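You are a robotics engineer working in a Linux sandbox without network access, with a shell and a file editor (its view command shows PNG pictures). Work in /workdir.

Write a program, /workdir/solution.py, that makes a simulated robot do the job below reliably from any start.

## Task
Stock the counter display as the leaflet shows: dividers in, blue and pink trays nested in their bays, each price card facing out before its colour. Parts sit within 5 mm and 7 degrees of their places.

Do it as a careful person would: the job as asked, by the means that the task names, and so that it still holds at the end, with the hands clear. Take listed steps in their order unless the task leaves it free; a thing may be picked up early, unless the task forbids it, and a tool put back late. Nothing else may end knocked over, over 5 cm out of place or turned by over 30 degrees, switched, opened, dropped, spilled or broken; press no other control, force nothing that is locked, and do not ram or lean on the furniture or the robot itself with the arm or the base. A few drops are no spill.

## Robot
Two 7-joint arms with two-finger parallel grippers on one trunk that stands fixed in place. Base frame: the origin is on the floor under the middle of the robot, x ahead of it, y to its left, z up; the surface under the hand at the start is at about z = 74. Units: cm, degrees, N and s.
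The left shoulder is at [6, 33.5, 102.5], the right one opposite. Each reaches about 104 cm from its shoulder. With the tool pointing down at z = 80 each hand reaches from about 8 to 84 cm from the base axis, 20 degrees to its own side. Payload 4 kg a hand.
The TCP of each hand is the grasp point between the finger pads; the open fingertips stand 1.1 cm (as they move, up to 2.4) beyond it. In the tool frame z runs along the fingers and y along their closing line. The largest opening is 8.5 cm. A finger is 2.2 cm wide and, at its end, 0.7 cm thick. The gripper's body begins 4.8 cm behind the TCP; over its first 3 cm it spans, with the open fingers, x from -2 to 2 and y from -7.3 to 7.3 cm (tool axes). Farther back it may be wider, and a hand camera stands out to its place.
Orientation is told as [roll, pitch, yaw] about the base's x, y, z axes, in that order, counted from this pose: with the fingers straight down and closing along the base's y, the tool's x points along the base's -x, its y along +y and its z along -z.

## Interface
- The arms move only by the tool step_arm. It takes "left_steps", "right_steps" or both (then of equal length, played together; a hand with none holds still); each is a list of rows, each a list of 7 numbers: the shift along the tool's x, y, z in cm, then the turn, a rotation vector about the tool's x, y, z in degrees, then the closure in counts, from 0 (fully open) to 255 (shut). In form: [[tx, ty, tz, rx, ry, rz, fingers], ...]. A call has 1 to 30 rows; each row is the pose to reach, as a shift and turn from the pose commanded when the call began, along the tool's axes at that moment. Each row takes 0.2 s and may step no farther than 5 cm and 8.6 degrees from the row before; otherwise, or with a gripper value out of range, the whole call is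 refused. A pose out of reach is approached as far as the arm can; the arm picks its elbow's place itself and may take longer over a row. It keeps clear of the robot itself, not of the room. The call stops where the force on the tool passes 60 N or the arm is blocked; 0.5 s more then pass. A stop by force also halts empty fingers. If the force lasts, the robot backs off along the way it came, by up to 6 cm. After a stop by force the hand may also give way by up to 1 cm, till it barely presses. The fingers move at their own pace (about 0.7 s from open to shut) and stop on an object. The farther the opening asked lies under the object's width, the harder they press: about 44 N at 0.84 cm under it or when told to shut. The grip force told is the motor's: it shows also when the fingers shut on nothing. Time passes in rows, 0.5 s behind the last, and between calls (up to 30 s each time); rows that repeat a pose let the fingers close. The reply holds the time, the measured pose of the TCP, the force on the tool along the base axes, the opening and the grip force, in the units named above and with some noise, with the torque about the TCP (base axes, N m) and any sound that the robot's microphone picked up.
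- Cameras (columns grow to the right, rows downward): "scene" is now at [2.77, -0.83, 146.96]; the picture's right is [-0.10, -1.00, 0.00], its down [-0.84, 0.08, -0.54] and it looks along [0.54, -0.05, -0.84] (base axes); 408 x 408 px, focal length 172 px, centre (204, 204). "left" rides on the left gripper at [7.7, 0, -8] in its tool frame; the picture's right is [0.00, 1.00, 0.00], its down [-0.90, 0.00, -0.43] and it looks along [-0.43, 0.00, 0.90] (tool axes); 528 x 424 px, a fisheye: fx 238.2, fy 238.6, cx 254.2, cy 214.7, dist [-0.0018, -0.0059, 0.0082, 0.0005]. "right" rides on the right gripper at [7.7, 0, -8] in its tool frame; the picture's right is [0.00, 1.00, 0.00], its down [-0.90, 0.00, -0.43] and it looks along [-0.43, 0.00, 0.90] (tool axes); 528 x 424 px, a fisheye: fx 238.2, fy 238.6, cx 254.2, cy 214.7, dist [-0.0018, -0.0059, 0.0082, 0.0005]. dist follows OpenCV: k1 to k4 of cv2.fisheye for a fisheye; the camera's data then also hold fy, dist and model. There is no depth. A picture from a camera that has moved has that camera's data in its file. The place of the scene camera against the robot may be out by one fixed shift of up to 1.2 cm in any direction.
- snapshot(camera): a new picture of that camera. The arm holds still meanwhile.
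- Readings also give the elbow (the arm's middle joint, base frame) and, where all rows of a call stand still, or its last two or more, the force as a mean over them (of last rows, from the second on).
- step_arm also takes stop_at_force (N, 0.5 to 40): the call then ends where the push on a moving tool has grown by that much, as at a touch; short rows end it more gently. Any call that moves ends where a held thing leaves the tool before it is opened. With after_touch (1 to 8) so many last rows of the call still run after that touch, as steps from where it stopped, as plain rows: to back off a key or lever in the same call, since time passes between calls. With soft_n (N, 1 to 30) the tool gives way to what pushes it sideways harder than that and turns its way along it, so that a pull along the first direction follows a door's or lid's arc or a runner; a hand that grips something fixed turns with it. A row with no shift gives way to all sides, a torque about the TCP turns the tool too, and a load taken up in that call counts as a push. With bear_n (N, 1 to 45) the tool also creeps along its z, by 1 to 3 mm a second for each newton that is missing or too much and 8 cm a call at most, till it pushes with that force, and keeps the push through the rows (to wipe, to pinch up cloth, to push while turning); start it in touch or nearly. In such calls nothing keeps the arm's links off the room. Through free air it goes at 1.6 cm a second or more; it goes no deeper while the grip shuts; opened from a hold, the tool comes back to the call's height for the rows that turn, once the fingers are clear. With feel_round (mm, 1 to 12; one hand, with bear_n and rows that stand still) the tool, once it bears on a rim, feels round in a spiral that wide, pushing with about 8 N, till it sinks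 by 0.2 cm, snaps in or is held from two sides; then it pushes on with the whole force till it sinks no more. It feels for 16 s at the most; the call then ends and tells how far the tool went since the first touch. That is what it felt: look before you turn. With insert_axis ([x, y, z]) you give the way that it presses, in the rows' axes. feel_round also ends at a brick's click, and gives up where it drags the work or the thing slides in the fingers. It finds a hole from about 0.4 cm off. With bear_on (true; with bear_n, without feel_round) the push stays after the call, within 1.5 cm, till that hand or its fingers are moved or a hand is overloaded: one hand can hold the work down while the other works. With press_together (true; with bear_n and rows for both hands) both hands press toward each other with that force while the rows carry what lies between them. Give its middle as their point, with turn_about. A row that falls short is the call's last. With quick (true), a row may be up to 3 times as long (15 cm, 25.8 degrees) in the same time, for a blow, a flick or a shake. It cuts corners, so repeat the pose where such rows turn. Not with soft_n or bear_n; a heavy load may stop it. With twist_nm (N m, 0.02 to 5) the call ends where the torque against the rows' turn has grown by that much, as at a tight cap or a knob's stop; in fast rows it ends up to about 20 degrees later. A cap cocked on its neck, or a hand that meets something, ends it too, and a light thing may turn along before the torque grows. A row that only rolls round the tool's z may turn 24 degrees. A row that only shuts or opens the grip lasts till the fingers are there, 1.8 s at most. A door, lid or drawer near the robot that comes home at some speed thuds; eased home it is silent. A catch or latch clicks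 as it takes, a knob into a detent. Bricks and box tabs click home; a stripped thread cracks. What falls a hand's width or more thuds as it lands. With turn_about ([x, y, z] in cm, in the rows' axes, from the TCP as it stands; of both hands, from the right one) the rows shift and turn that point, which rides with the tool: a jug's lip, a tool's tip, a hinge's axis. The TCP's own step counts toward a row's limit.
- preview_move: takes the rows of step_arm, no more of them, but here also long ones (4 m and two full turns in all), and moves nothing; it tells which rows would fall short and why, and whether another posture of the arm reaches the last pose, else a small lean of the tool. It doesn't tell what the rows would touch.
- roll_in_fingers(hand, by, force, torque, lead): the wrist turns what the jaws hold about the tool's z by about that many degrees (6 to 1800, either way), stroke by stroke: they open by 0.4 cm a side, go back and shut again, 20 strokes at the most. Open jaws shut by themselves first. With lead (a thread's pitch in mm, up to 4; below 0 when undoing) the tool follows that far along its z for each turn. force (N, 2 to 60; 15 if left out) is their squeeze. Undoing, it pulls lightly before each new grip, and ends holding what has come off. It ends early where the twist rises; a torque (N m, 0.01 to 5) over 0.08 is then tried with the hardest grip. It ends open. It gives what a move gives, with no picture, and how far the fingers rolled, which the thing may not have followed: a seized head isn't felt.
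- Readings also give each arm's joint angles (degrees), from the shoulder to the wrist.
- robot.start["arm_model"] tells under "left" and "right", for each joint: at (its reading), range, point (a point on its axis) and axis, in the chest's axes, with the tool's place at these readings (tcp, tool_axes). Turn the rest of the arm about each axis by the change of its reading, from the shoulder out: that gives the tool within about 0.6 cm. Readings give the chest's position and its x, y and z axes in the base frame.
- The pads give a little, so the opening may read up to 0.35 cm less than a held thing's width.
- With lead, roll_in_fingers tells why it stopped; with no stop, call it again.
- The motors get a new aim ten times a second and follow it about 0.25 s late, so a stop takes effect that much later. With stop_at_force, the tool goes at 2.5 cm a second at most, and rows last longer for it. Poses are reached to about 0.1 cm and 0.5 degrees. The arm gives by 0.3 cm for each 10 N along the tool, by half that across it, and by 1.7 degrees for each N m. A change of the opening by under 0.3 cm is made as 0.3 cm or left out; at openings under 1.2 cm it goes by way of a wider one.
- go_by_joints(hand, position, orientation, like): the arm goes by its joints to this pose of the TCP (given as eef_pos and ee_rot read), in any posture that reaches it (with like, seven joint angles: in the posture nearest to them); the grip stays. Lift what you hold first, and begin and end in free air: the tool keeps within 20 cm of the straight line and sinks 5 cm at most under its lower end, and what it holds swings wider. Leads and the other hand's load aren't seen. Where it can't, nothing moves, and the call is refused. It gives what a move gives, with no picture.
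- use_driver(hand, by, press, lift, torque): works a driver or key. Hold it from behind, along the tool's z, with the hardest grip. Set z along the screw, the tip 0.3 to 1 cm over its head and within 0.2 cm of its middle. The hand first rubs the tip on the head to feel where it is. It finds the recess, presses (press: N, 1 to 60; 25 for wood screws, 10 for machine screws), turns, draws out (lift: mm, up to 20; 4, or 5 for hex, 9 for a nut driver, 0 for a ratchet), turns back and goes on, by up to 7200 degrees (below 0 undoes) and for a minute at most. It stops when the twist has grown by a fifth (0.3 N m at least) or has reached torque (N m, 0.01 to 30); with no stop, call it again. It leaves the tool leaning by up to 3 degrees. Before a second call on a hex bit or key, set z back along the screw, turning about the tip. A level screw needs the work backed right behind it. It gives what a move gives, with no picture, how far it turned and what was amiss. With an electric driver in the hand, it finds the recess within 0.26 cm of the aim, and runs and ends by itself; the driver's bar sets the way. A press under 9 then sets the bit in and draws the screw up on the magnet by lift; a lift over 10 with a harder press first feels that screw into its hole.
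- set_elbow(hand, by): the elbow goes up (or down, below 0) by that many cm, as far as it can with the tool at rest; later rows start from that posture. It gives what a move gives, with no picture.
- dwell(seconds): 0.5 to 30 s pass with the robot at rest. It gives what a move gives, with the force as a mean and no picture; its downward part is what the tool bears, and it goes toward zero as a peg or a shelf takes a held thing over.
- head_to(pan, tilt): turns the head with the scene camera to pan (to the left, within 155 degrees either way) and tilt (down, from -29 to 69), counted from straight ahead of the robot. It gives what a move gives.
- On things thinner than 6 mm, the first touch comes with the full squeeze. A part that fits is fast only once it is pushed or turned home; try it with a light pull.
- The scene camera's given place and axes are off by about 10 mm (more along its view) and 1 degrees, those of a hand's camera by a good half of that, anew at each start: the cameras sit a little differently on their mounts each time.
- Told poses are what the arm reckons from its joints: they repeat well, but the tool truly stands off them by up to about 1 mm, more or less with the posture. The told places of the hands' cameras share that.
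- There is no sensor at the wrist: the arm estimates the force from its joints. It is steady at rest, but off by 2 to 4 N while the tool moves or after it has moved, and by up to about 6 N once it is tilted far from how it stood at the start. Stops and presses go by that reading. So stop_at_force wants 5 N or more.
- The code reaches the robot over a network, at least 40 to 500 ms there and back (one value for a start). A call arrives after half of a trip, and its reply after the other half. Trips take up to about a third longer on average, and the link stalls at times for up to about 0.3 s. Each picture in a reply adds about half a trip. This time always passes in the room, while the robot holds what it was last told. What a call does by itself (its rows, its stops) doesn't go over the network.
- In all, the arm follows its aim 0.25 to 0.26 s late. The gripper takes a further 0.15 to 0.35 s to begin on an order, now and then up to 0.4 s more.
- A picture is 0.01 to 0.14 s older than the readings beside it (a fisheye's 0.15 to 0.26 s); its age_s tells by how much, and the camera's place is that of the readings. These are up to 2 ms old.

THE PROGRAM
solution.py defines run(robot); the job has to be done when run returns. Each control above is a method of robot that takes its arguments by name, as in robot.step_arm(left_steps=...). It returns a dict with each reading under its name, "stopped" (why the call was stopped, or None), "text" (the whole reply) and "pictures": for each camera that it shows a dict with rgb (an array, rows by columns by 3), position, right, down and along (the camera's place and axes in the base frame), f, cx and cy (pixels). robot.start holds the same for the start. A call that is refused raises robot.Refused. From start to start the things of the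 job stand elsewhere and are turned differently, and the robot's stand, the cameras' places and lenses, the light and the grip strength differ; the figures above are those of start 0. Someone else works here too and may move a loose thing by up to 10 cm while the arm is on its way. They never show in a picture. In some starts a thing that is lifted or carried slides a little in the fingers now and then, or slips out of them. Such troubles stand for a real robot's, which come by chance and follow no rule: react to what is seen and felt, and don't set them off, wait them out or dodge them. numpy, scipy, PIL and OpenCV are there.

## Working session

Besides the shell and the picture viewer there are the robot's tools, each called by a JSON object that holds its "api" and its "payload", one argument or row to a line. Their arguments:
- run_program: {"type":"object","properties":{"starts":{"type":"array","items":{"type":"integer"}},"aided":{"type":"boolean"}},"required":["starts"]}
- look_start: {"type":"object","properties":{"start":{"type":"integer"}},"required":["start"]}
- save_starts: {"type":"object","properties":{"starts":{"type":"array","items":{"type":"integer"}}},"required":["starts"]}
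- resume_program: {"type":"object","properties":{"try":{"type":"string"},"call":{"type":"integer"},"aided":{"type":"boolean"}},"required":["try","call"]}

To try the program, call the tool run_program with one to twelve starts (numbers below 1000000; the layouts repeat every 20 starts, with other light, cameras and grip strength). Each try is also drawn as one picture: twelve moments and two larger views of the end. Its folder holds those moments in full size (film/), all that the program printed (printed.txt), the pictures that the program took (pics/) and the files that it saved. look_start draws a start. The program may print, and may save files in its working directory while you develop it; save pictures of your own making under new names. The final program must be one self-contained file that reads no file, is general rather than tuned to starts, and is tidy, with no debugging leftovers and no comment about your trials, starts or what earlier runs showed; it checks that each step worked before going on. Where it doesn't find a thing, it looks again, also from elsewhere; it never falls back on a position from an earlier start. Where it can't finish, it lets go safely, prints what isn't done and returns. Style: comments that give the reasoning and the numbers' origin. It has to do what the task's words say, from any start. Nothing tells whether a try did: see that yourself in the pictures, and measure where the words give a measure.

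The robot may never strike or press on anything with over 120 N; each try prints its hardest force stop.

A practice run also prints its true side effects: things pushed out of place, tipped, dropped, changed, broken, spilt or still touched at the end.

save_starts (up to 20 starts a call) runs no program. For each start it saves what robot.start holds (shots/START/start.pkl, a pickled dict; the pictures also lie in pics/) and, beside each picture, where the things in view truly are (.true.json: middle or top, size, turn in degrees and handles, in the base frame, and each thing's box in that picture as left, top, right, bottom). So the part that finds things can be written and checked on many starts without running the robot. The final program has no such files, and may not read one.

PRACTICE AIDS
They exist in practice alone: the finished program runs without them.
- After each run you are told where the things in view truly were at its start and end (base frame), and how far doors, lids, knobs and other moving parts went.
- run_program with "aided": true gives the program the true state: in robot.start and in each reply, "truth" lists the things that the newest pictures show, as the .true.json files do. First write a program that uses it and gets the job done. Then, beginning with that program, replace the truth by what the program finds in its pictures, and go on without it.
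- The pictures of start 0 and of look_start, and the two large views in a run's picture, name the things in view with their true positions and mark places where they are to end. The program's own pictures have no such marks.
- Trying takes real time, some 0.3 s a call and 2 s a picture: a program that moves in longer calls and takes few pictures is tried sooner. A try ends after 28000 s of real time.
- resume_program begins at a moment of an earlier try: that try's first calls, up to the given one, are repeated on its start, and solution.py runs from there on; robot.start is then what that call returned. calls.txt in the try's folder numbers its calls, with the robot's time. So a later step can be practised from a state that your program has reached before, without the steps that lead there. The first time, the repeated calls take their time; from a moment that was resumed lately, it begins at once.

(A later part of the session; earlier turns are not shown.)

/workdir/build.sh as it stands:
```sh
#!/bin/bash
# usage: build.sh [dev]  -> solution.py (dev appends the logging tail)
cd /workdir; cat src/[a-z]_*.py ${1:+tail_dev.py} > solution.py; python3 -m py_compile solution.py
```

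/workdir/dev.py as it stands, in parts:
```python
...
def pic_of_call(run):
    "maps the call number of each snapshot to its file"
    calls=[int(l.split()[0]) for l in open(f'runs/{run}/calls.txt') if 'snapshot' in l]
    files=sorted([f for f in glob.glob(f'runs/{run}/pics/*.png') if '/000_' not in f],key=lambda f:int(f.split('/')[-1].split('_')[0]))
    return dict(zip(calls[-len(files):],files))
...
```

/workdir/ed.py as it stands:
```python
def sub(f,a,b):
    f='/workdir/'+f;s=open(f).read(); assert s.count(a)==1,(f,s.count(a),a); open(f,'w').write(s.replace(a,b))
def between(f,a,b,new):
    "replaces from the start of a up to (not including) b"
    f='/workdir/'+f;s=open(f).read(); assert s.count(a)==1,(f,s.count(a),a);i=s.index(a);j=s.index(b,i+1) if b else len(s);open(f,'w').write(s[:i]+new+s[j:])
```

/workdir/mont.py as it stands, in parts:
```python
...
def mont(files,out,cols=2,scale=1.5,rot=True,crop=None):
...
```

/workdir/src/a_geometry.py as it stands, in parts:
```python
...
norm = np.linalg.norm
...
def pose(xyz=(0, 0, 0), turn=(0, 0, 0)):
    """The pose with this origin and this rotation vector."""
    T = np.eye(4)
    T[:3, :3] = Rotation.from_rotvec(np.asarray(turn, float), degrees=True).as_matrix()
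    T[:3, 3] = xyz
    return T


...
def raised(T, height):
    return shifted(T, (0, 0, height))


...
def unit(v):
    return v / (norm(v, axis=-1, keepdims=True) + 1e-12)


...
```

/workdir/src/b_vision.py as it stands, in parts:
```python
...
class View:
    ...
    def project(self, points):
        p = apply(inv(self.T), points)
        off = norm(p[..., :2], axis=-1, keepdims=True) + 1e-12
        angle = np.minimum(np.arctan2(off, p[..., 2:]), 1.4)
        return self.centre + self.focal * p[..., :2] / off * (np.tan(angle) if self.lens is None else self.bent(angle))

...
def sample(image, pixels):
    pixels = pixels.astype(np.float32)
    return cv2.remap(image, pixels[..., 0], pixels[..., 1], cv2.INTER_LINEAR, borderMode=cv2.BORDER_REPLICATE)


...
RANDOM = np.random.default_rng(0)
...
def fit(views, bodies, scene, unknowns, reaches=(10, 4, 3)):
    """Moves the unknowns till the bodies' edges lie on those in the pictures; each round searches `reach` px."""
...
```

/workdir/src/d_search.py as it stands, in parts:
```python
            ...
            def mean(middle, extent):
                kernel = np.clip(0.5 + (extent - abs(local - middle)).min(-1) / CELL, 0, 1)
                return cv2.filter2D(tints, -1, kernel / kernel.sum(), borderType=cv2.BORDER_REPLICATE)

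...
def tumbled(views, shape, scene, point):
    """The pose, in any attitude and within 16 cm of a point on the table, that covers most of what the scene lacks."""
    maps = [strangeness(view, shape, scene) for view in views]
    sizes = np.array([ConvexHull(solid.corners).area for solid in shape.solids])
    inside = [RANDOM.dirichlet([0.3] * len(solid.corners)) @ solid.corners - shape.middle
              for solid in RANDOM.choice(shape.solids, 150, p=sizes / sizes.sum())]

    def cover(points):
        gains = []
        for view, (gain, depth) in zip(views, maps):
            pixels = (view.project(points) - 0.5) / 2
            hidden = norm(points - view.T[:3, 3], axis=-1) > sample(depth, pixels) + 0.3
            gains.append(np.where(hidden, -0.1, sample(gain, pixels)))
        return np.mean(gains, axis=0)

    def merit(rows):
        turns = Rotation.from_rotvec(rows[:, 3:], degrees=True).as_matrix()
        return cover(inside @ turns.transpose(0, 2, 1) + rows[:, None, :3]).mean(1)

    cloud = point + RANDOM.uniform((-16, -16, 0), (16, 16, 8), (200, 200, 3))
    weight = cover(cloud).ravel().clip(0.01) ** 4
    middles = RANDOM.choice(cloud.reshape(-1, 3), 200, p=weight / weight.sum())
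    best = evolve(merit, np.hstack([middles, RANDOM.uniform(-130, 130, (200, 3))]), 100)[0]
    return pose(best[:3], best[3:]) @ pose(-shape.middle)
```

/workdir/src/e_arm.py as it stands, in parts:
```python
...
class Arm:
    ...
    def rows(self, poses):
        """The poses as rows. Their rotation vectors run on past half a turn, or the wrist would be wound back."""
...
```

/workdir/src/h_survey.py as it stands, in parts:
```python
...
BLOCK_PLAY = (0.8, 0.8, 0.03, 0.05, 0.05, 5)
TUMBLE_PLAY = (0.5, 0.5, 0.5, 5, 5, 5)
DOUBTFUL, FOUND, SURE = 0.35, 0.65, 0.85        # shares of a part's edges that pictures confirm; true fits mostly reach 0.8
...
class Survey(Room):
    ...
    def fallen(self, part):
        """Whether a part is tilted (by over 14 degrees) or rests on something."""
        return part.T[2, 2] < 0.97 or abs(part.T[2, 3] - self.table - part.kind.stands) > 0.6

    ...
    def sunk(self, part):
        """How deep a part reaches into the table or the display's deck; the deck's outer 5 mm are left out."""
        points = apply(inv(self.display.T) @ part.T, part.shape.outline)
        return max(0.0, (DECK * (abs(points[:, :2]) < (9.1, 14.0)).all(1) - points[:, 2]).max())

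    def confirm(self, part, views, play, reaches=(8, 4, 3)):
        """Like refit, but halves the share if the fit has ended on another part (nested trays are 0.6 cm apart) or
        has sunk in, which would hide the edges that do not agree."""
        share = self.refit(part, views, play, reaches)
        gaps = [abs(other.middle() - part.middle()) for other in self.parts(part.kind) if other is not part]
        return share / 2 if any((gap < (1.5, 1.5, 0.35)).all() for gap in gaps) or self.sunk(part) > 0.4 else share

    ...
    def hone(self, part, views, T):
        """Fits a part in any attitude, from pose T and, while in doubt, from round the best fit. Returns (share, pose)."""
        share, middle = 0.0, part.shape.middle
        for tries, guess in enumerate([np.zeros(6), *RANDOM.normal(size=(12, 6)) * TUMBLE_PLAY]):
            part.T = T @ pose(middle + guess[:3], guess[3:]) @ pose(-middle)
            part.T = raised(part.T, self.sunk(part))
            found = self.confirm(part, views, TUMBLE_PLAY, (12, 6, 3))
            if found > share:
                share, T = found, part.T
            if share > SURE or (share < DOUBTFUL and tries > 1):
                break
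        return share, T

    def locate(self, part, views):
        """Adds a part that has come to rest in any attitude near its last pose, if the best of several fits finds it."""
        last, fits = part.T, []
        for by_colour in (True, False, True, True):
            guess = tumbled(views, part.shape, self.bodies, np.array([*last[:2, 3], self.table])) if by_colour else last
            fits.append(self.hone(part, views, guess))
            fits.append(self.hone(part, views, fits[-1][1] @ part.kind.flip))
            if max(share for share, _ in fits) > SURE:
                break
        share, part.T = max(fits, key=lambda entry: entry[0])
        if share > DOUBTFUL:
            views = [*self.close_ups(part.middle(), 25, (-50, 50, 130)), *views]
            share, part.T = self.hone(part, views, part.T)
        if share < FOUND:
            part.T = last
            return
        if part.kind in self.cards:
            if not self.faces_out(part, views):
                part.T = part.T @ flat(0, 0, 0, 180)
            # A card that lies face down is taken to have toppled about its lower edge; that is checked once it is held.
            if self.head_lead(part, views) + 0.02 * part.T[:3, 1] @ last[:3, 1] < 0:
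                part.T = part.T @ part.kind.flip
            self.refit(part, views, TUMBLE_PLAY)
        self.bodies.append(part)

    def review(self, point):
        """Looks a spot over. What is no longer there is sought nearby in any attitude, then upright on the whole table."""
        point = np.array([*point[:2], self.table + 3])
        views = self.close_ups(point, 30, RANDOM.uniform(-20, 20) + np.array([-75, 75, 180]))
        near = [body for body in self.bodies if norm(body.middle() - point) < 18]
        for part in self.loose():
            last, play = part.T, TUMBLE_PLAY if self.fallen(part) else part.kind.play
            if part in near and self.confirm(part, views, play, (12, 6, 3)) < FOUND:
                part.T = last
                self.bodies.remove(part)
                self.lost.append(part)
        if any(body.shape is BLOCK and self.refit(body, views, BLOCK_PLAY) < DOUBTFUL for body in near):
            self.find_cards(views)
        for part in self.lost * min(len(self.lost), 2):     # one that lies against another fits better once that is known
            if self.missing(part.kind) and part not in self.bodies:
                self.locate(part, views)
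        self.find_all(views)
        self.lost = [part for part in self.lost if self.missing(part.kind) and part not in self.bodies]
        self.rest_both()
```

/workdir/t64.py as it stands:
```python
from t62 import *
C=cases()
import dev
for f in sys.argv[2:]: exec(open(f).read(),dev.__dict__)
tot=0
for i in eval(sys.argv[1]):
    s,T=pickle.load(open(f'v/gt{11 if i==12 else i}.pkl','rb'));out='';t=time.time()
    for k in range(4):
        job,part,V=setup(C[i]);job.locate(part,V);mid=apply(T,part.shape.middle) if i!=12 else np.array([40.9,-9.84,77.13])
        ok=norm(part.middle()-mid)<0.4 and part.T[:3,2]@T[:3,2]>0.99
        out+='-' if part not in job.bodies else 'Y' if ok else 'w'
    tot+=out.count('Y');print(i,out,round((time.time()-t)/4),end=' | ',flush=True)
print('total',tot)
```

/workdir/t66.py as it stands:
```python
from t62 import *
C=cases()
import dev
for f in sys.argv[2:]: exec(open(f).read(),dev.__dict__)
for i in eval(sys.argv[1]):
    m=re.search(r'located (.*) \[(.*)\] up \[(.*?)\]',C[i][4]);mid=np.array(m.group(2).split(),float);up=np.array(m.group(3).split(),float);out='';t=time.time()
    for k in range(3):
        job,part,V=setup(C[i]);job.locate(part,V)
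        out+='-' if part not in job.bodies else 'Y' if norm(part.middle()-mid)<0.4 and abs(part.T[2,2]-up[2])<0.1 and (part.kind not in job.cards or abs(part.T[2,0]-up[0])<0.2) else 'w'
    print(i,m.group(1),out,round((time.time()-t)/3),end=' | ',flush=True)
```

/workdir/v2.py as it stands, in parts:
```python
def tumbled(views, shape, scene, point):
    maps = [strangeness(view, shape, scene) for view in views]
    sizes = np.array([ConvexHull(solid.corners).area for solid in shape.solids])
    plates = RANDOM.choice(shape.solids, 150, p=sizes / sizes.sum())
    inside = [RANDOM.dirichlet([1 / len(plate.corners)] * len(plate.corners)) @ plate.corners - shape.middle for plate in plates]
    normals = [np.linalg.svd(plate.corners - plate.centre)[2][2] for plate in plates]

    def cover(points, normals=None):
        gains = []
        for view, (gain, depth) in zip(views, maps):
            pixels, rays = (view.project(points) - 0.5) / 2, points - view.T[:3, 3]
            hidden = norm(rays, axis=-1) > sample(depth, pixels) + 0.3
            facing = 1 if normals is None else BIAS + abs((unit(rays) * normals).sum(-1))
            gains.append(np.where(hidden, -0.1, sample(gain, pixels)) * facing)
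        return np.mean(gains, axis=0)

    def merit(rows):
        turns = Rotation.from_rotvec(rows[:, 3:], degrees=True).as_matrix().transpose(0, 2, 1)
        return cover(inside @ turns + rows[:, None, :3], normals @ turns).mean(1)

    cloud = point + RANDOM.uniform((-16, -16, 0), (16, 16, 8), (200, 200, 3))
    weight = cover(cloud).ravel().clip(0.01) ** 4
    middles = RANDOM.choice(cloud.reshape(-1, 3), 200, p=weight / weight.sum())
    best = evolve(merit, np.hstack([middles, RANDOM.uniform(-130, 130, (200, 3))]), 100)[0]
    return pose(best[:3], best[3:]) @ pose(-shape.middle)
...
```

```bash
cd /workdir && python3 - <<'E'
from ed import *
between('src/d_search.py','''    inside = [RANDOM.dirichlet''','''    cloud = point +''','''    plates = RANDOM.choice(shape.solids, 150, p=sizes / sizes.sum())
    inside = [RANDOM.dirichlet([1 / len(each.corners)] * len(each.corners)) @ each.corners - shape.middle for each in plates]
    normals = [np.linalg.svd(each.corners - each.centre)[2][2] for each in plates]

    def cover(points, normals=None):
        gains = []
        for view, (gain, depth) in zip(views, maps):
            pixels, rays = (view.project(points) - 0.5) / 2, points - view.T[:3, 3]
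            hidden = norm(rays, axis=-1) > sample(depth, pixels) + 0.3
            area = 1 if normals is None else 0.15 + abs((unit(rays) * normals).sum(-1))     # a plate covers little edge-on
            gains.append(np.where(hidden, -0.1, sample(gain, pixels)) * area)
        return np.mean(gains, axis=0)

    def merit(rows):
        turns = Rotation.from_rotvec(rows[:, 3:], degrees=True).as_matrix().transpose(0, 2, 1)
        return cover(inside @ turns + rows[:, None, :3], normals @ turns).mean(1)

''')
sub('src/h_survey.py','TUMBLE_PLAY = (0.5, 0.5, 0.5, 5, 5, 5)','TUMBLE_PLAY = (1, 0.5, 0.5, 12, 4, 4)       # pictures tell least about a slide along, and a roll about, the long axis')
between('src/h_survey.py','''        """Fits a part in any attitude, from pose T''','''    def locate(''','''        """Fits a part in any attitude, from pose T and, while in doubt, from round the best fit. Returns (share, pose).

        Narrow and wide searches take turns, since a wide one can also stray from a good guess.
        """
        share, middle = 0.0, part.shape.middle
        for tries, guess in enumerate([*np.zeros((2, 6)), *RANDOM.normal(size=(10, 6)) * TUMBLE_PLAY]):
            part.T = T @ pose(middle + guess[:3], guess[3:]) @ pose(-middle)
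            part.T = raised(part.T, self.sunk(part))
            found = self.confirm(part, views, TUMBLE_PLAY, (12, 6, 3) if tries % 2 else (5, 5, 4, 3))
            if found > share:
                share, T = found, part.T
            if share > SURE or (share < DOUBTFUL and tries > 2):
                break
        part.T = T
        return share, T

    def still_there(self, part, views):
        """Whether the views confirm a part, which is refitted if so. A fallen one has near misses, so it must fit well."""
        last = part.T
        if self.fallen(part):
            found = self.hone(part, views, last)[0] > SURE
        else:
            found = self.confirm(part, views, part.kind.play, (12, 6, 3)) > FOUND
        part.T = part.T if found else last
        return found

''')
sub('src/h_survey.py','''            last, play = part.T, TUMBLE_PLAY if self.fallen(part) else part.kind.play
            if part in near and self.confirm(part, views, play, (12, 6, 3)) < FOUND:
                part.T = last
''','''            if part in near and not self.still_there(part, views):
''')
E
cat ed.py; sed -n '/def tumbled/,$p' src/d_search.py; sed -n '/def hone/,$p' src/h_survey.py
```

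```text
def sub(f,a,b):
    f='/workdir/'+f;s=open(f).read(); assert s.count(a)==1,(f,s.count(a),a); open(f,'w').write(s.replace(a,b))
def between(f,a,b,new):
    "replaces from the start of a up to (not including) b"
    f='/workdir/'+f;s=open(f).read(); assert s.count(a)==1,(f,s.count(a),a);i=s.index(a);j=s.index(b,i+1) if b else len(s);open(f,'w').write(s[:i]+new+s[j:])
def tumbled(views, shape, scene, point):
    """The pose, in any attitude and within 16 cm of a point on the table, that covers most of what the scene lacks."""
    maps = [strangeness(view, shape, scene) for view in views]
    sizes = np.array([ConvexHull(solid.corners).area for solid in shape.solids])
    plates = RANDOM.choice(shape.solids, 150, p=sizes / sizes.sum())
    inside = [RANDOM.dirichlet([1 / len(each.corners)] * len(each.corners)) @ each.corners - shape.middle for each in plates]
    normals = [np.linalg.svd(each.corners - each.centre)[2][2] for each in plates]

    def cover(points, normals=None):
        gains = []
        for view, (gain, depth) in zip(views, maps):
            pixels, rays = (view.project(points) - 0.5) / 2, points - view.T[:3, 3]
            hidden = norm(rays, axis=-1) > sample(depth, pixels) + 0.3
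            area = 1 if normals is None else 0.15 + abs((unit(rays) * normals).sum(-1))     # a plate covers little edge-on
            gains.append(np.where(hidden, -0.1, sample(gain, pixels)) * area)
        return np.mean(gains, axis=0)

    def merit(rows):
        turns = Rotation.from_rotvec(rows[:, 3:], degrees=True).as_matrix().transpose(0, 2, 1)
        return cover(inside @ turns + rows[:, None, :3], normals @ turns).mean(1)

    cloud = point + RANDOM.uniform((-16, -16, 0), (16, 16, 8), (200, 200, 3))
    weight = cover(cloud).ravel().clip(0.01) ** 4
    middles = RANDOM.choice(cloud.reshape(-1, 3), 200, p=weight / weight.sum())
    best = evolve(merit, np.hstack([middles, RANDOM.uniform(-130, 130, (200, 3))]), 100)[0]
    return pose(best[:3], best[3:]) @ pose(-shape.middle)
    def hone(self, part, views, T):
        """Fits a part in any attitude, from pose T and, while in doubt, from round the best fit. Returns (share, pose).

        Narrow and wide searches take turns, since a wide one can also stray from a good guess.
        """
        share, middle = 0.0, part.shape.middle
        for tries, guess in enumerate([*np.zeros((2, 6)), *RANDOM.normal(size=(10, 6)) * TUMBLE_PLAY]):
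            part.T = T @ pose(middle + guess[:3], guess[3:]) @ pose(-middle)
            part.T = raised(part.T, self.sunk(part))
            found = self.confirm(part, views, TUMBLE_PLAY, (12, 6, 3) if tries % 2 else (5, 5, 4, 3))
            if found > share:
                share, T = found, part.T
            if share > SURE or (share < DOUBTFUL and tries > 2):
                break
        part.T = T
        return share, T

    def still_there(self, part, views):
        """Whether the views confirm a part, which is refitted if so. A fallen one has near misses, so it must fit well."""
        last = part.T
        if self.fallen(part):
            found = self.hone(part, views, last)[0] > SURE
        else:
            found = self.confirm(part, views, part.kind.play, (12, 6, 3)) > FOUND
        part.T = part.T if found else last
        return found

    def locate(self, part, views):
        """Adds a part that has come to rest in any attitude near its last pose, if the best of several fits finds it."""
        last, fits = part.T, []
        for by_colour in (True, False, True, True):
            guess = tumbled(views, part.shape, self.bodies, np.array([*last[:2, 3], self.table])) if by_colour else last
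            fits.append(self.hone(part, views, guess))
            fits.append(self.hone(part, views, fits[-1][1] @ part.kind.flip))
            if max(share for share, _ in fits) > SURE:
                break
        share, part.T = max(fits, key=lambda entry: entry[0])
        if share > DOUBTFUL:
            views = [*self.close_ups(part.middle(), 25, (-50, 50, 130)), *views]
            share, part.T = self.hone(part, views, part.T)
        if share < FOUND:
            part.T = last
            return
        if part.kind in self.cards:
            if not self.faces_out(part, views):
                part.T = part.T @ flat(0, 0, 0, 180)
            # A card that lies face down is taken to have toppled about its lower edge; that is checked once it is held.
            if self.head_lead(part, views) + 0.02 * part.T[:3, 1] @ last[:3, 1] < 0:
                part.T = part.T @ part.kind.flip
            self.refit(part, views, TUMBLE_PLAY)
        self.bodies.append(part)

    def review(self, point):
        """Looks a spot over. What is no longer there is sought nearby in any attitude, then upright on the whole table."""
        point = np.array([*point[:2], self.table + 3])
        views = self.close_ups(point, 30, RANDOM.uniform(-20, 20) + np.array([-75, 75, 180]))
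        near = [body for body in self.bodies if norm(body.middle() - point) < 18]
        for part in self.loose():
            if part in near and not self.still_there(part, views):
                self.bodies.remove(part)
                self.lost.append(part)
        if any(body.shape is BLOCK and self.refit(body, views, BLOCK_PLAY) < DOUBTFUL for body in near):
            self.find_cards(views)
        for part in self.lost * min(len(self.lost), 2):     # one that lies against another fits better once that is known
            if self.missing(part.kind) and part not in self.bodies:
                self.locate(part, views)
        self.find_all(views)
        self.lost = [part for part in self.lost if self.missing(part.kind) and part not in self.bodies]
        self.rest_both()
```

```bash
cd /workdir && python3 - <<'E'
from ed import *
sub('src/h_survey.py','''from round the best fit. Returns (share, pose).
''','''from round the best fit. Returns the share.
''')
sub('src/h_survey.py','''        part.T = T
        return share, T
''','''        part.T = T
        return share
''')
sub('src/h_survey.py','self.hone(part, views, last)[0] > SURE','self.hone(part, views, last) > SURE')
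sub('src/h_survey.py','''            fits.append(self.hone(part, views, guess))
            fits.append(self.hone(part, views, fits[-1][1] @ part.kind.flip))
''','''            fits.append((self.hone(part, views, guess), part.T))
            fits.append((self.hone(part, views, part.T @ part.kind.flip), part.T))
''')
sub('src/h_survey.py','share, part.T = self.hone(part, views, part.T)','share = self.hone(part, views, part.T)')
E
cat > ends.py <<'E'
"montage of the last close-up of each try of a run"
import sys,glob,cv2,numpy as np,json,off
from dev import *
ims=[]
for d in sorted(glob.glob(f'runs/{sys.argv[1]}_*')):
    fs=sorted([f for f in glob.glob(d+'/pics/*.png') if '/000_' not in f],key=lambda f:int(f.split('/')[-1].split('_')[0]))
    im=cv2.imread(fs[-2 if len(sys.argv)<3 else -1])[40:360,40:470].copy();cv2.putText(im,d.split('start')[1],(5,22),0,.8,(0,255,255),2);ims.append(im)
mont(ims,'v/ends.png',cols=4,scale=1)
E
python3 ends.py 029; export OMP_NUM_THREADS=1; (python3 t64.py "[26,11,12]" > a.txt 2>&1 & python3 t66.py "[0,15,16,20]" > b.txt 2>&1; wait); cat a.txt b.txt; python3 t47.py | tail -3
```

```text
26 YYYY 5 | 11 YYYY 9 | 12 YYYY 13 | total 12
0 pink card YYY 2 | 15 blue tray YYY 6 | 16 pink tray YYY 8 | 20 pink card YYY 3 | 
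```

View /workdir/v/ends.png

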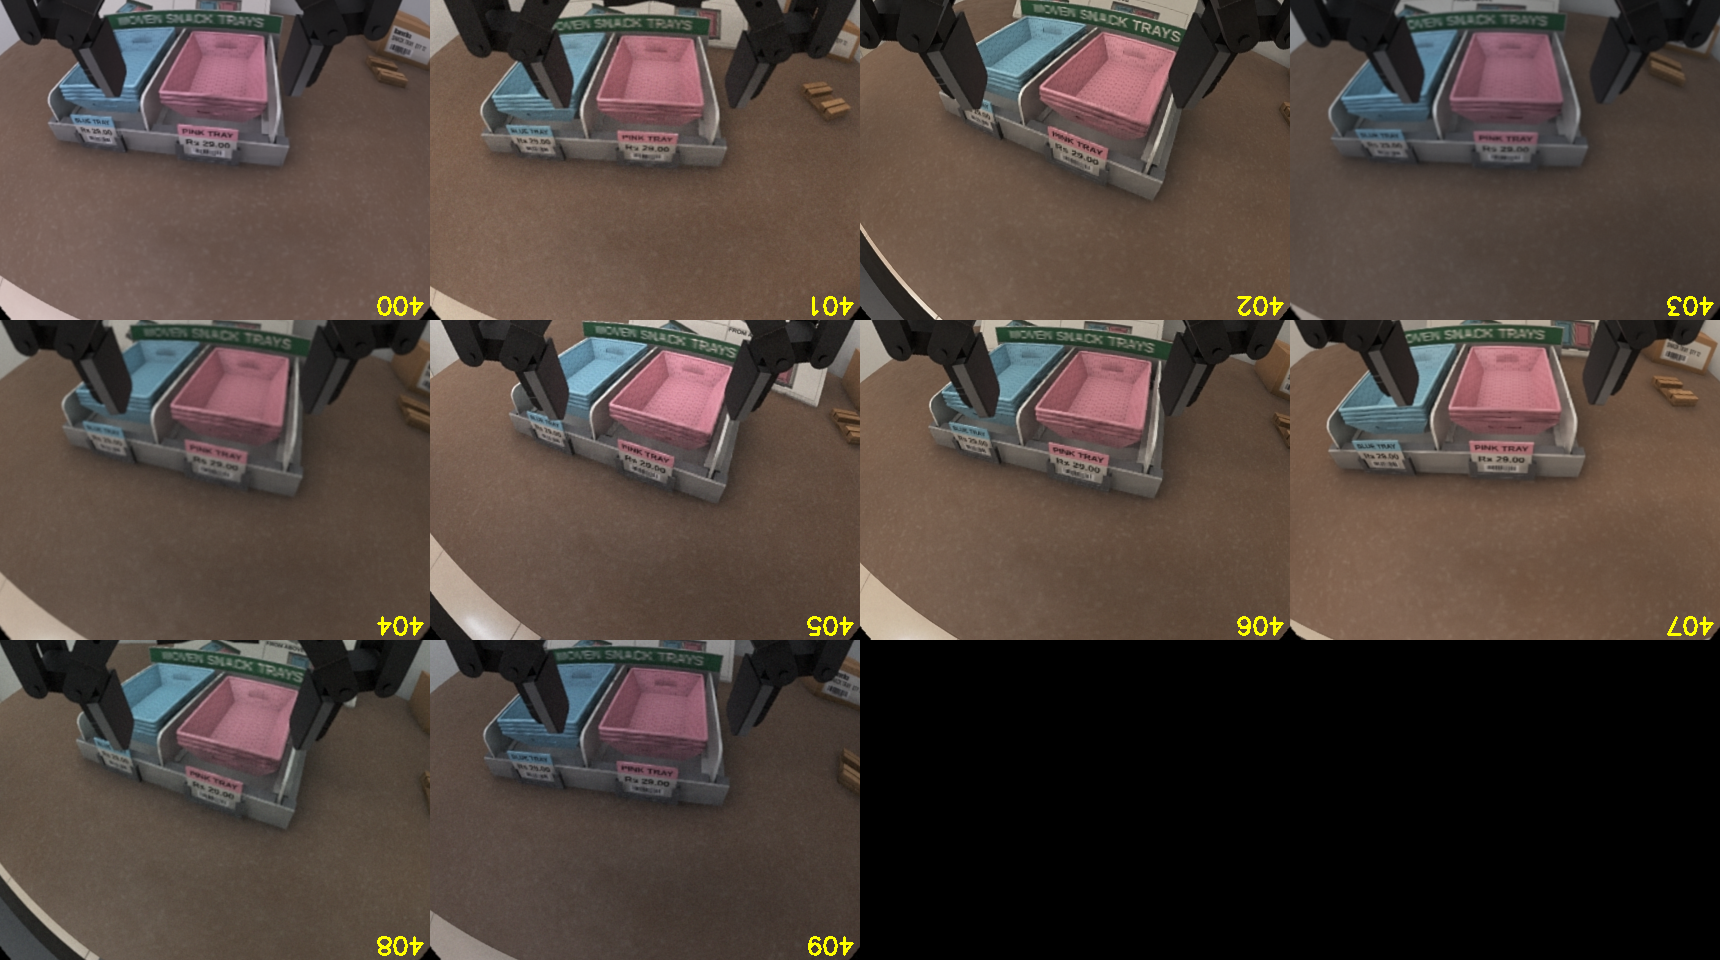

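```bash
cd /workdir && ./build.sh dev && cp -r src old/src_030
```

```text
(no output)
```

{"api": "run_program", "payload": {
  "starts": [410,411,412,413,414,415,416,417,418,419]
}}

```text
start 410: the program ran to its end; ended at 810 s after 441 calls; force stops 0; side effects: none; picture: runs/030_start410/film.png
truly, at the start (base frame, cm): shelf divider middle [32.5, -3.6, 76.5], turned -77.0 degrees; shelf divider middle [39.2, 0.8, 76.5], turned -88.0 degrees; shelf divider middle [44.0, 1.1, 76.5], turned -87.0 degrees; snack tray middle [68.6, 22.3, 75.9], turned -93.0 degrees; snack tray middle [48.3, -47.9, 75.9], turned -53.0 degrees; snack tray middle [40.5, 44.9, 75.9], turned -78.0 degrees; snack tray middle [65.2, -24.7, 75.9], turned -90.0 degrees; snack tray middle [49.2, 24.2, 75.9], turned -87.0 degrees; snack tray middle [45.8, -30.8, 75.9], turned -96.0 degrees; snack tray middle [61.4, 41.9, 75.9], turned 56.0 degrees; price card middle [66.6, -41.9, 77.1], turned -94.0 degrees; price card middle [61.7, -41.6, 77.1], turned -94.0 degrees; counter display middle [57.7, -2.0, 79.0], turned -90.0 degrees; ticket block middle [64.1, -41.7, 75.0], turned -94.0 degrees; leaflet middle [90.0, 0.6, 87.3], turned -91.0 degrees
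truly, at the end (base frame, cm): shelf divider middle [58.1, -14.7, 78.7], turned 0.0 degrees; shelf divider middle [58.1, -2.0, 78.7], turned 0.0 degrees; shelf divider middle [58.1, 10.8, 78.7], turned 0.0 degrees; snack tray middle [58.0, 4.4, 79.2], turned -90.0 degrees; snack tray middle [58.0, 4.4, 78.1], turned -90.0 degrees; snack tray middle [58.0, 4.4, 78.7], turned 90.0 degrees; snack tray middle [58.0, 4.4, 79.8], turned -90.0 degrees; snack tray middle [58.0, -8.4, 78.7], turned -90.0 degrees; snack tray middle [58.0, -8.4, 78.1], turned -90.0 degrees; snack tray middle [58.0, -8.4, 79.2], turned 90.0 degrees; price card middle [48.0, 4.5, 76.9], turned -89.0 degrees; price card middle [48.0, -8.4, 76.9], turned -90.0 degrees
The display is stocked.

start 411: the program ran to its end; ended at 226 s after 134 calls; force stops 0; side effects: none; picture: runs/030_start411/film.png
truly, at the start (base frame, cm): shelf divider middle [28.2, -16.5, 76.5], turned 95.0 degrees; shelf divider middle [34.1, -13.6, 76.5], turned -83.0 degrees; shelf divider middle [38.6, -12.0, 76.5], turned -90.0 degrees; snack tray middle [60.6, 12.8, 75.9], turned -74.0 degrees; snack tray middle [41.3, -56.3, 75.9], turned 96.0 degrees; snack tray middle [35.5, 34.0, 75.9], turned 85.0 degrees; snack tray middle [75.5, -33.2, 75.9], turned -104.0 degrees; snack tray middle [38.7, 15.2, 75.9], turned -84.0 degrees; snack tray middle [36.9, -37.6, 75.9], turned -117.0 degrees; snack tray middle [56.2, 31.1, 75.9], turned 176.0 degrees; price card middle [69.5, -51.8, 77.1], turned -123.0 degrees; price card middle [65.3, -49.1, 77.1], turned -123.0 degrees; counter display middle [52.7, -12.0, 79.0], turned -90.0 degrees; ticket block middle [67.4, -50.4, 75.0],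 turned -123.0 degrees
truly, at the end (base frame, cm): shelf divider middle [28.2, -16.5, 76.5], turned 95.0 degrees; shelf divider middle [34.1, -13.6, 76.5], turned -83.0 degrees; shelf divider middle [38.6, -12.0, 76.5], turned -90.0 degrees; snack tray middle [60.6, 12.8, 75.9], turned -74.0 degrees; snack tray middle [41.3, -56.3, 75.9], turned 96.0 degrees; snack tray middle [35.5, 34.0, 75.9], turned 85.0 degrees; snack tray middle [75.5, -33.2, 75.9], turned -104.0 degrees; snack tray middle [38.7, 15.2, 75.9], turned -84.0 degrees; snack tray middle [36.9, -37.6, 75.9], turned -117.0 degrees; snack tray middle [56.2, 31.1, 75.9], turned 176.0 degrees; price card middle [69.5, -51.8, 77.1], turned -123.0 degrees; price card middle [65.3, -49.1, 77.1], turned -123.0 degrees
Stopping: the cameras could not be calibrated
Not done: divider, divider, divider, blue tray, pink tray, blue tray, pink tray, blue tray, pink tray, blue tray, blue card, pink card

start 412: the program ran to its end; ended at 1574 s after 722 calls; force stops 0; side effects: none; picture: runs/030_start412/film.png
truly, at the start (base frame, cm): shelf divider middle [32.0, -8.5, 76.5], turned -93.0 degrees; shelf divider middle [39.2, -8.0, 76.5], turned -95.0 degrees; shelf divider middle [43.6, -12.0, 76.5], turned -90.0 degrees; snack tray middle [74.7, 12.3, 75.9], turned -77.0 degrees; snack tray middle [48.7, -60.5, 75.9], turned 47.0 degrees; snack tray middle [47.3, 29.6, 75.9], turned 19.0 degrees; snack tray middle [64.8, -37.0, 75.9], turned 91.0 degrees; snack tray middle [51.6, 11.5, 75.9], turned -73.0 degrees; snack tray middle [43.8, -34.2, 75.9], turned -85.0 degrees; snack tray middle [74.0, 29.9, 75.9], turned 82.0 degrees; price card middle [68.4, -50.9, 77.1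], turned -103.0 degrees; price card middle [63.5, -49.7, 77.1], turned -103.0 degrees; counter display middle [57.7, -12.0, 79.0], turned -90.0 degrees
truly, at the end (base frame, cm): shelf divider middle [58.0, -24.8, 78.7], turned 0.0 degrees; shelf divider middle [58.0, -11.9, 78.7], turned 0.0 degrees; shelf divider middle [58.0, 0.9, 78.7], turned 0.0 degrees; snack tray middle [58.0, -5.7, 78.7], turned -90.0 degrees; snack tray middle [58.0, -5.7, 79.2], turned 90.0 degrees; snack tray middle [58.0, -5.7, 78.1], turned 90.0 degrees; snack tray middle [58.0, -5.7, 79.8], turned 90.0 degrees; snack tray middle [57.9, -18.3, 78.1], turned -90.0 degrees; snack tray middle [58.0, -18.3, 78.7], turned -90.0 degrees; snack tray middle [58.0, -18.3, 79.2], turned 90.0 degrees; price card middle [48.0, -5.6, 76.9], turned -90.0 degrees; price card middle [47.9, -18.4, 76.9], turned -90.0 degrees
the fingers missed the pink tray; looking again
the blue card slipped out of the fingers; looking again
the blue card slipped out of the fingers; looking again
The display is stocked.

start 413: the program ran to its end; ended at 2033 s after 910 calls; force stops 0; side effects: none; picture: runs/030_start413/film.png
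truly, at the start (base frame, cm): shelf divider middle [29.7, -1.5, 76.5], turned -85.0 degrees; shelf divider middle [37.8, -1.9, 76.5], turned -104.0 degrees; shelf divider middle [70.0, 2.4, 76.5], turned 72.0 degrees; snack tray middle [60.1, 24.9, 75.9], turned -85.0 degrees; snack tray middle [41.2, -44.4, 75.9], turned -138.0 degrees; snack tray middle [34.9, 46.3, 75.9], turned -51.0 degrees; snack tray middle [64.4, -25.2, 75.9], turned -93.0 degrees; snack tray middle [32.8, 20.4, 75.9], turned 176.0 degrees; snack tray middle [32.6, -23.1, 75.9], turned 15.0 degrees; snack tray middle [57.8, 42.9, 75.9], turned 105.0 degrees; price card middle [67.1, -41.4, 77.1], turned -105.0 degrees; price card middle [62.3, -40.1, 77.1], turned -105.0 degrees; counter display middle [52.7, -2.0, 79.0], turned -90.0 degrees
truly, at the end (base frame, cm): shelf divider middle [53.0, -14.8, 78.7], turned 0.0 degrees; shelf divider middle [53.0, -2.0, 78.7], turned 180.0 degrees; shelf divider middle [53.0, 10.8, 78.7], turned 180.0 degrees; snack tray middle [52.8, 4.5, 78.7], turned -91.0 degrees; snack tray middle [52.8, 4.4, 79.2], turned -91.0 degrees; snack tray middle [52.9, 4.5, 79.8], turned -91.0 degrees; snack tray middle [53.0, -8.4, 78.1], turned 90.0 degrees; snack tray middle [53.0, -8.4, 78.7], turned 90.0 degrees; snack tray middle [53.0, -8.4, 79.2], turned 90.0 degrees; price card middle [42.9, 4.3, 76.9], turned -90.0 degrees; price card middle [43.0, -8.4, 76.9], turned -90.0 degrees
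the blue tray slipped out of the fingers; looking again
the blue card slipped out of the fingers; looking again
the blue card slipped out of the fingers; looking again
the blue card slipped out of the fingers; looking again
the pink card slipped out of the fingers; looking again
The display is stocked.

start 414: the program ran to its end; ended at 877 s after 442 calls; force stops 0; side effects: none; picture: runs/030_start414/film.png
truly, at the start (base frame, cm): shelf divider middle [33.3, -16.2, 76.5], turned -96.0 degrees; shelf divider middle [38.8, -8.1, 76.5], turned -95.0 degrees; shelf divider middle [44.0, -12.7, 76.5], turned -94.0 degrees; snack tray middle [64.4, 12.1, 75.9], turned -92.0 degrees; snack tray middle [47.6, -53.9, 75.9], turned 19.0 degrees; snack tray middle [40.5, 28.3, 75.9], turned -85.0 degrees; snack tray middle [70.3, -37.7, 75.9], turned -83.0 degrees; snack tray middle [45.9, 11.5, 75.9], turned -88.0 degrees; snack tray middle [46.5, -36.0, 75.9], turned -104.0 degrees; snack tray middle [59.9, 30.4, 75.9], turned -130.0 degrees; price card middle [69.3, -51.7, 77.1], turned -106.0 degrees; price card middle [64.5, -50.3, 77.1], turned -106.0 degrees; counter display middle [57.7, -12.0, 79.0], turned -90.0 degrees; ticket block middle [66.9, -51.0, 75.0], turned -106.0 degrees
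truly, at the end (base frame, cm): shelf divider middle [58.1, 0.8, 78.7], turned 0.0 degrees; shelf divider middle [58.0, -12.0, 78.7], turned 0.0 degrees; shelf divider middle [58.0, -24.8, 78.7], turned 0.0 degrees; snack tray middle [58.0, -5.7, 78.7], turned -90.0 degrees; snack tray middle [58.1, -5.8, 79.2], turned 90.0 degrees; snack tray middle [58.0, -5.7, 78.1], turned -90.0 degrees; snack tray middle [58.1, -5.7, 79.8], turned -90.0 degrees; snack tray middle [58.1, -18.5, 78.1], turned -90.0 degrees; snack tray middle [58.1, -18.5, 78.7], turned -90.0 degrees; snack tray middle [58.1, -18.5, 79.2], turned -90.0 degrees; price card middle [47.9, -5.5, 76.9], turned -90.0 degrees; price card middle [48.0, -18.3, 76.9], turned -91.0 degrees
The display is stocked.

start 415: the program ran to its end; ended at 951 s after 490 calls; force stops 0; side effects: none; picture: runs/030_start415/film.png
truly, at the start (base frame, cm): shelf divider middle [28.9, -17.0, 76.5], turned 82.0 degrees; shelf divider middle [33.8, -7.0, 76.5], turned -90.0 degrees; shelf divider middle [38.3, -11.4, 76.5], turned 94.0 degrees; snack tray middle [64.6, 17.1, 75.9], turned -105.0 degrees; snack tray middle [41.1, -49.2, 75.9], turned 1.0 degrees; snack tray middle [41.2, 35.2, 75.9], turned 75.0 degrees; snack tray middle [72.3, -36.8, 75.9], turned -17.0 degrees; snack tray middle [39.4, 17.8, 75.9], turned -64.0 degrees; snack tray middle [41.6, -30.1, 75.9], turned -87.0 degrees; snack tray middle [68.5, 36.4, 75.9], turned -143.0 degrees; price card middle [59.9, -41.4, 77.1], turned -84.0 degrees; price card middle [54.9, -41.9, 77.1], turned -84.0 degrees; counter display middle [52.7, -7.0, 79.0], turned -90.0 degrees; ticket block middle [57.4, -41.7, 75.0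], turned -84.0 degrees
truly, at the end (base frame, cm): shelf divider middle [53.1, 5.8, 78.7], turned -180.0 degrees; shelf divider middle [53.1, -19.7, 78.7], turned 0.0 degrees; shelf divider middle [53.0, -6.9, 78.7], turned -180.0 degrees; snack tray middle [52.9, -0.6, 78.7], turned -90.0 degrees; snack tray middle [52.9, -0.6, 79.2], turned 90.0 degrees; snack tray middle [52.9, -0.6, 78.1], turned -90.0 degrees; snack tray middle [53.0, -0.6, 79.8], turned -90.0 degrees; snack tray middle [53.0, -13.4, 78.1], turned 90.0 degrees; snack tray middle [53.0, -13.4, 78.7], turned -90.0 degrees; snack tray middle [53.1, -13.3, 79.2], turned -90.0 degrees; price card middle [43.0, -0.6, 76.9], turned -90.0 degrees; price card middle [43.0, -13.3, 76.9], turned -90.0 degrees; ticket block middle [57.4, -41.7, 75.0], turned -85.0 degrees
the fingers missed the pink tray; looking again
The display is stocked.

start 416: the program ran to its end; ended at 878 s after 457 calls; force stops 0; side effects: none; picture: runs/030_start416/film.png
truly, at the start (base frame, cm): shelf divider middle [33.1, -32.8, 76.5], turned 77.0 degrees; shelf divider middle [36.0, -8.6, 76.5], turned -68.0 degrees; shelf divider middle [43.9, -11.8, 76.5], turned -88.0 degrees; snack tray middle [57.9, 13.6, 75.9], turned -69.0 degrees; snack tray middle [52.9, -58.1, 75.9], turned 151.0 degrees; snack tray middle [49.9, 35.5, 75.9], turned 120.0 degrees; snack tray middle [67.7, -36.2, 75.9], turned -73.0 degrees; snack tray middle [38.6, 11.3, 75.9], turned 88.0 degrees; snack tray middle [47.6, -39.9, 75.9], turned -103.0 degrees; snack tray middle [74.6, 32.6, 75.9], turned 8.0 degrees; price card middle [72.8, -51.7, 77.1], turned -101.0 degrees; price card middle [67.9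, -50.7, 77.1], turned -101.0 degrees; counter display middle [57.7, -12.0, 79.0], turned -90.0 degrees; ticket block middle [70.3, -51.2, 75.0], turned -101.0 degrees
truly, at the end (base frame, cm): shelf divider middle [58.0, 0.9, 78.7], turned 180.0 degrees; shelf divider middle [58.1, -24.8, 78.7], turned 0.0 degrees; shelf divider middle [58.0, -11.9, 78.7], turned 0.0 degrees; snack tray middle [58.0, -5.6, 78.7], turned -90.0 degrees; snack tray middle [58.0, -5.6, 79.2], turned -90.0 degrees; snack tray middle [57.9, -5.6, 78.1], turned -90.0 degrees; snack tray middle [58.0, -5.6, 79.8], turned -90.0 degrees; snack tray middle [58.1, -18.4, 78.1], turned 90.0 degrees; snack tray middle [58.1, -18.4, 78.7], turned 90.0 degrees; snack tray middle [58.1, -18.4, 79.2], turned -90.0 degrees; price card middle [47.9, -5.5, 76.9], turned -90.0 degrees; price card middle [48.0, -18.3, 76.9], turned -90.0 degrees
The display is stocked.

start 417: the program ran to its end; ended at 904 s after 444 calls; force stops 0; side effects: none; picture: runs/030_start417/film.png
truly, at the start (base frame, cm): shelf divider middle [23.5, -1.6, 76.5], turned -90.0 degrees; shelf divider middle [30.4, -9.5, 76.5], turned -107.0 degrees; shelf divider middle [23.8, 20.3, 76.5], turned 101.0 degrees; snack tray middle [59.5, 20.6, 75.9], turned -78.0 degrees; snack tray middle [39.6, -53.8, 75.9], turned 164.0 degrees; snack tray middle [38.8, 35.7, 75.9], turned 159.0 degrees; snack tray middle [54.8, -31.2, 75.9], turned -87.0 degrees; snack tray middle [36.7, 17.4, 75.9], turned -93.0 degrees; snack tray middle [36.0, -30.8, 75.9], turned -103.0 degrees; snack tray middle [63.8, 39.0, 75.9], turned -15.0 degrees; price card middle [56.3, -46.3, 77.1], turned -128.0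 degrees; price card middle [52.3, -43.2, 77.1], turned -128.0 degrees; counter display middle [47.7, -7.0, 79.0], turned -90.0 degrees; leaflet middle [77.4, -19.0, 87.3], turned -93.0 degrees; ticket block middle [54.3, -44.8, 75.0], turned -128.0 degrees
truly, at the end (base frame, cm): shelf divider middle [48.1, -19.8, 78.7], turned -180.0 degrees; shelf divider middle [48.0, -7.0, 78.7], turned 180.0 degrees; shelf divider middle [48.1, 5.8, 78.7], turned 0.0 degrees; snack tray middle [48.0, -0.7, 79.2], turned -90.0 degrees; snack tray middle [48.0, -0.7, 78.7], turned -90.0 degrees; snack tray middle [48.0, -0.7, 78.1], turned -90.0 degrees; snack tray middle [48.0, -0.7, 79.8], turned -90.0 degrees; snack tray middle [48.0, -13.4, 78.1], turned 90.0 degrees; snack tray middle [48.0, -13.4, 78.7], turned -90.0 degrees; snack tray middle [48.0, -13.4, 79.2], turned -90.0 degrees; price card middle [37.9, -0.6, 76.9], turned -90.0 degrees; price card middle [37.9, -13.3, 76.9], turned -90.0 degrees; ticket block middle [54.2, -44.7, 75.0], turned -128.0 degrees
The display is stocked.

start 418: the program ran to its end; ended at 1013 s after 505 calls; force stops 0; side effects: none; picture: runs/030_start418/film.png
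truly, at the start (base frame, cm): shelf divider middle [38.9, -12.7, 76.5], turned -89.0 degrees; shelf divider middle [45.1, -14.5, 76.5], turned -90.0 degrees; shelf divider middle [49.0, -10.2, 76.5], turned -93.0 degrees; snack tray middle [70.2, 12.0, 75.9], turned -85.0 degrees; snack tray middle [51.5, -59.7, 75.9], turned -127.0 degrees; snack tray middle [47.1, 31.5, 75.9], turned 48.0 degrees; snack tray middle [69.3, -35.8, 75.9], turned -96.0 degrees; snack tray middle [48.4, 11.8, 75.9], turned -77.0 degrees; snack tray middle [50.2, -40.0, 75.9], turned -10.0 degrees; snack tray middle [73.6, 33.1, 75.9], turned 29.0 degrees; price card middle [70.0, -49.8, 77.1], turned -70.0 degrees; price card middle [65.3, -51.5, 77.1], turned -70.0 degrees; counter display middle [62.7, -12.0, 79.0], turned -90.0 degrees
truly, at the end (base frame, cm): shelf divider middle [63.0, -24.8, 78.7], turned 0.0 degrees; shelf divider middle [63.0, -12.0, 78.7], turned 0.0 degrees; shelf divider middle [63.1, 0.8, 78.7], turned 0.0 degrees; snack tray middle [63.0, -5.5, 78.7], turned -90.0 degrees; snack tray middle [63.0, -5.5, 79.2], turned -90.0 degrees; snack tray middle [63.0, -5.5, 78.1], turned 90.0 degrees; snack tray middle [63.0, -5.6, 79.8], turned -90.0 degrees; snack tray middle [63.0, -18.4, 78.1], turned -90.0 degrees; snack tray middle [63.0, -18.4, 79.2], turned -90.0 degrees; snack tray middle [63.0, -18.4, 78.7], turned 90.0 degrees; price card middle [53.0, -5.6, 76.9], turned -90.0 degrees; price card middle [53.0, -18.4, 76.9], turned -90.0 degrees
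the blue tray slipped out of the fingers; looking again
the fingers missed the blue tray; looking again
The display is stocked.

start 419: the program ran to its end; ended at 897 s after 461 calls; force stops 0; side effects: none; picture: runs/030_start419/film.png
truly, at the start (base frame, cm): shelf divider middle [23.2, -21.1, 76.5], turned 91.0 degrees; shelf divider middle [27.6, -8.2, 76.5], turned -85.0 degrees; shelf divider middle [33.7, -8.9, 76.5], turned -80.0 degrees; snack tray middle [53.3, 13.2, 75.9], turned 168.0 degrees; snack tray middle [31.1, -61.9, 75.9], turned -32.0 degrees; snack tray middle [31.3, 36.0, 75.9], turned 58.0 degrees; snack tray middle [54.8, -36.8, 75.9], turned -100.0 degrees; snack tray middle [32.3, 16.6, 75.9], turned -174.0 degrees; snack tray middle [35.9, -40.5, 75.9], turned -93.0 degrees; snack tray middle [54.2, 36.6, 75.9], turned -76.0 degrees; price card middle [53.4, -53.3, 77.1], turned -77.0 degrees; price card middle [48.5, -54.5, 77.1], turned -77.0 degrees; counter display middle [47.7, -12.0, 79.0], turned -90.0 degrees; leaflet middle [74.7, -4.4, 87.3], turned -82.0 degrees; ticket block middle [50.9, -53.9, 75.0], turned -77.0 degrees
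truly, at the end (base frame, cm): shelf divider middle [48.0, 0.8, 78.7], turned 0.0 degrees; shelf divider middle [48.0, -12.0, 78.7], turned 0.0 degrees; shelf divider middle [48.1, -24.8, 78.7], turned 0.0 degrees; snack tray middle [48.0, -5.6, 79.2], turned -91.0 degrees; snack tray middle [47.9, -5.6, 78.7], turned 89.0 degrees; snack tray middle [47.9, -5.6, 78.1], turned -91.0 degrees; snack tray middle [48.0, -5.6, 79.8], turned -91.0 degrees; snack tray middle [48.0, -18.3, 78.1], turned 90.0 degrees; snack tray middle [48.0, -18.3, 79.2], turned -90.0 degrees; snack tray middle [48.0, -18.3, 78.7], turned -90.0 degrees; price card middle [38.0, -5.5, 76.9], turned -90.0 degrees; price card middle [38.0, -18.3, 76.9], turned -90.0 degrees; ticket block middle [50.9, -53.9, 75.0], turned -77.0 degrees
The display is stocked.
```

```bash
cd /workdir; cut -c1-330 runs/030_start411/log.txt | grep -v preview; echo; for d in runs/029_* runs/030_*; do echo $d $(grep calibrate $d/log.txt | sed -E 's/.*calibrate \[(.*)\] display.*/\1/; s/np.float64//g; s/([0-9]\.[0-9]{2})[0-9]*/\1/g' | tr '\n' ' '); done; ls runs/030_start411/pics/*.png | wc -l
```

```text
  0     0  overview ((30, 16, 90), (55, 42, 35), (62, 30, 160), (32, 45, 180))
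 26    40  calibrate [np.float64(0.8068122917437985), np.float64(0.8733929489743444)] display[ 53.07 -11.94  73.98   0.     0.    -0.08] [array([ 0.47,  0.48, -0.26,  0.06,  0.29, -0.03]), array([ 0.08,  0.31,  0.01,  0.25, -0.55, -0.29])]
 64   104  calibrate [np.float64(0.6938369781312127), np.float64(0.8817733990147784)] display[ 53.07 -11.92  73.9    0.01  -0.01  -0.18] [array([ 0.41,  0.25, -0.17, -0.36,  0.23, -0.17]), array([ 0.02,  0.16,  0.03,  0.13, -0.53, -0.22])]
 95   159  calibrate [np.float64(0.679920477137177), np.float64(0.8977591036414566)] display[ 53.07 -11.92  73.9    0.02  -0.02  -0.18] [array([ 0.41,  0.25, -0.16, -0.38,  0.21, -0.18]), array([ 0.02,  0.15,  0.03,  0.13, -0.52, -0.22])]
134   226  calibrate [np.float64(0.699057268722467), np.float64(0.8926266709215331)] display[ 53.07 -11.93  73.88   0.04  -0.04  -0.18] [array([ 0.42,  0.24, -0.15, -0.41,  0.17, -0.2 ]), array([ 0.02,  0.15,  0.05,  0.14, -0.53, -0.22])]
134   226  cpu 14.933603035

runs/029_start400 (0.77), (0.83) (0.87), (0.88)
runs/029_start401 (0.74), (0.86) (0.85), (0.90)
runs/029_start402 (0.83), (0.80) (0.85), (0.84)
runs/029_start403 (0.70), (0.82) (0.86), (0.87)
runs/029_start404 (0.80), (0.79) (0.91), (0.87)
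runs/029_start405 (0.85), (0.80) (0.85), (0.86)
runs/029_start406 (0.82), (0.83) (0.89), (0.88)
runs/029_start407 (0.68), (0.85) (0.86), (0.88)
runs/029_start408 (0.79), (0.80) (0.84), (0.85)
runs/029_start409 (0.81), (0.83) (0.91), (0.89)
runs/030_start410 (0.76), (0.79) (0.88), (0.90)
runs/030_start411 (0.80), (0.87) (0.69), (0.88) (0.67), (0.89) (0.69), (0.89)
runs/030_start412 (0.64), (0.81) (0.87), (0.87)
runs/030_start413 (0.80), (0.83) (0.86), (0.86)
runs/030_start414 (0.49), (0.86) (0.90), (0.91)
runs/030_start415 (0.81), (0.84) (0.86), (0.91)
runs/030_start416 (0.72), (0.83) (0.88), (0.90)
runs/030_start417 (0.77), (0.82) (0.88), (0.90)
runs/030_start418 (0.59), (0.79) (0.78), (0.87)
runs/030_start419 (0.72), (0.86) (0.87), (0.87)
39
```

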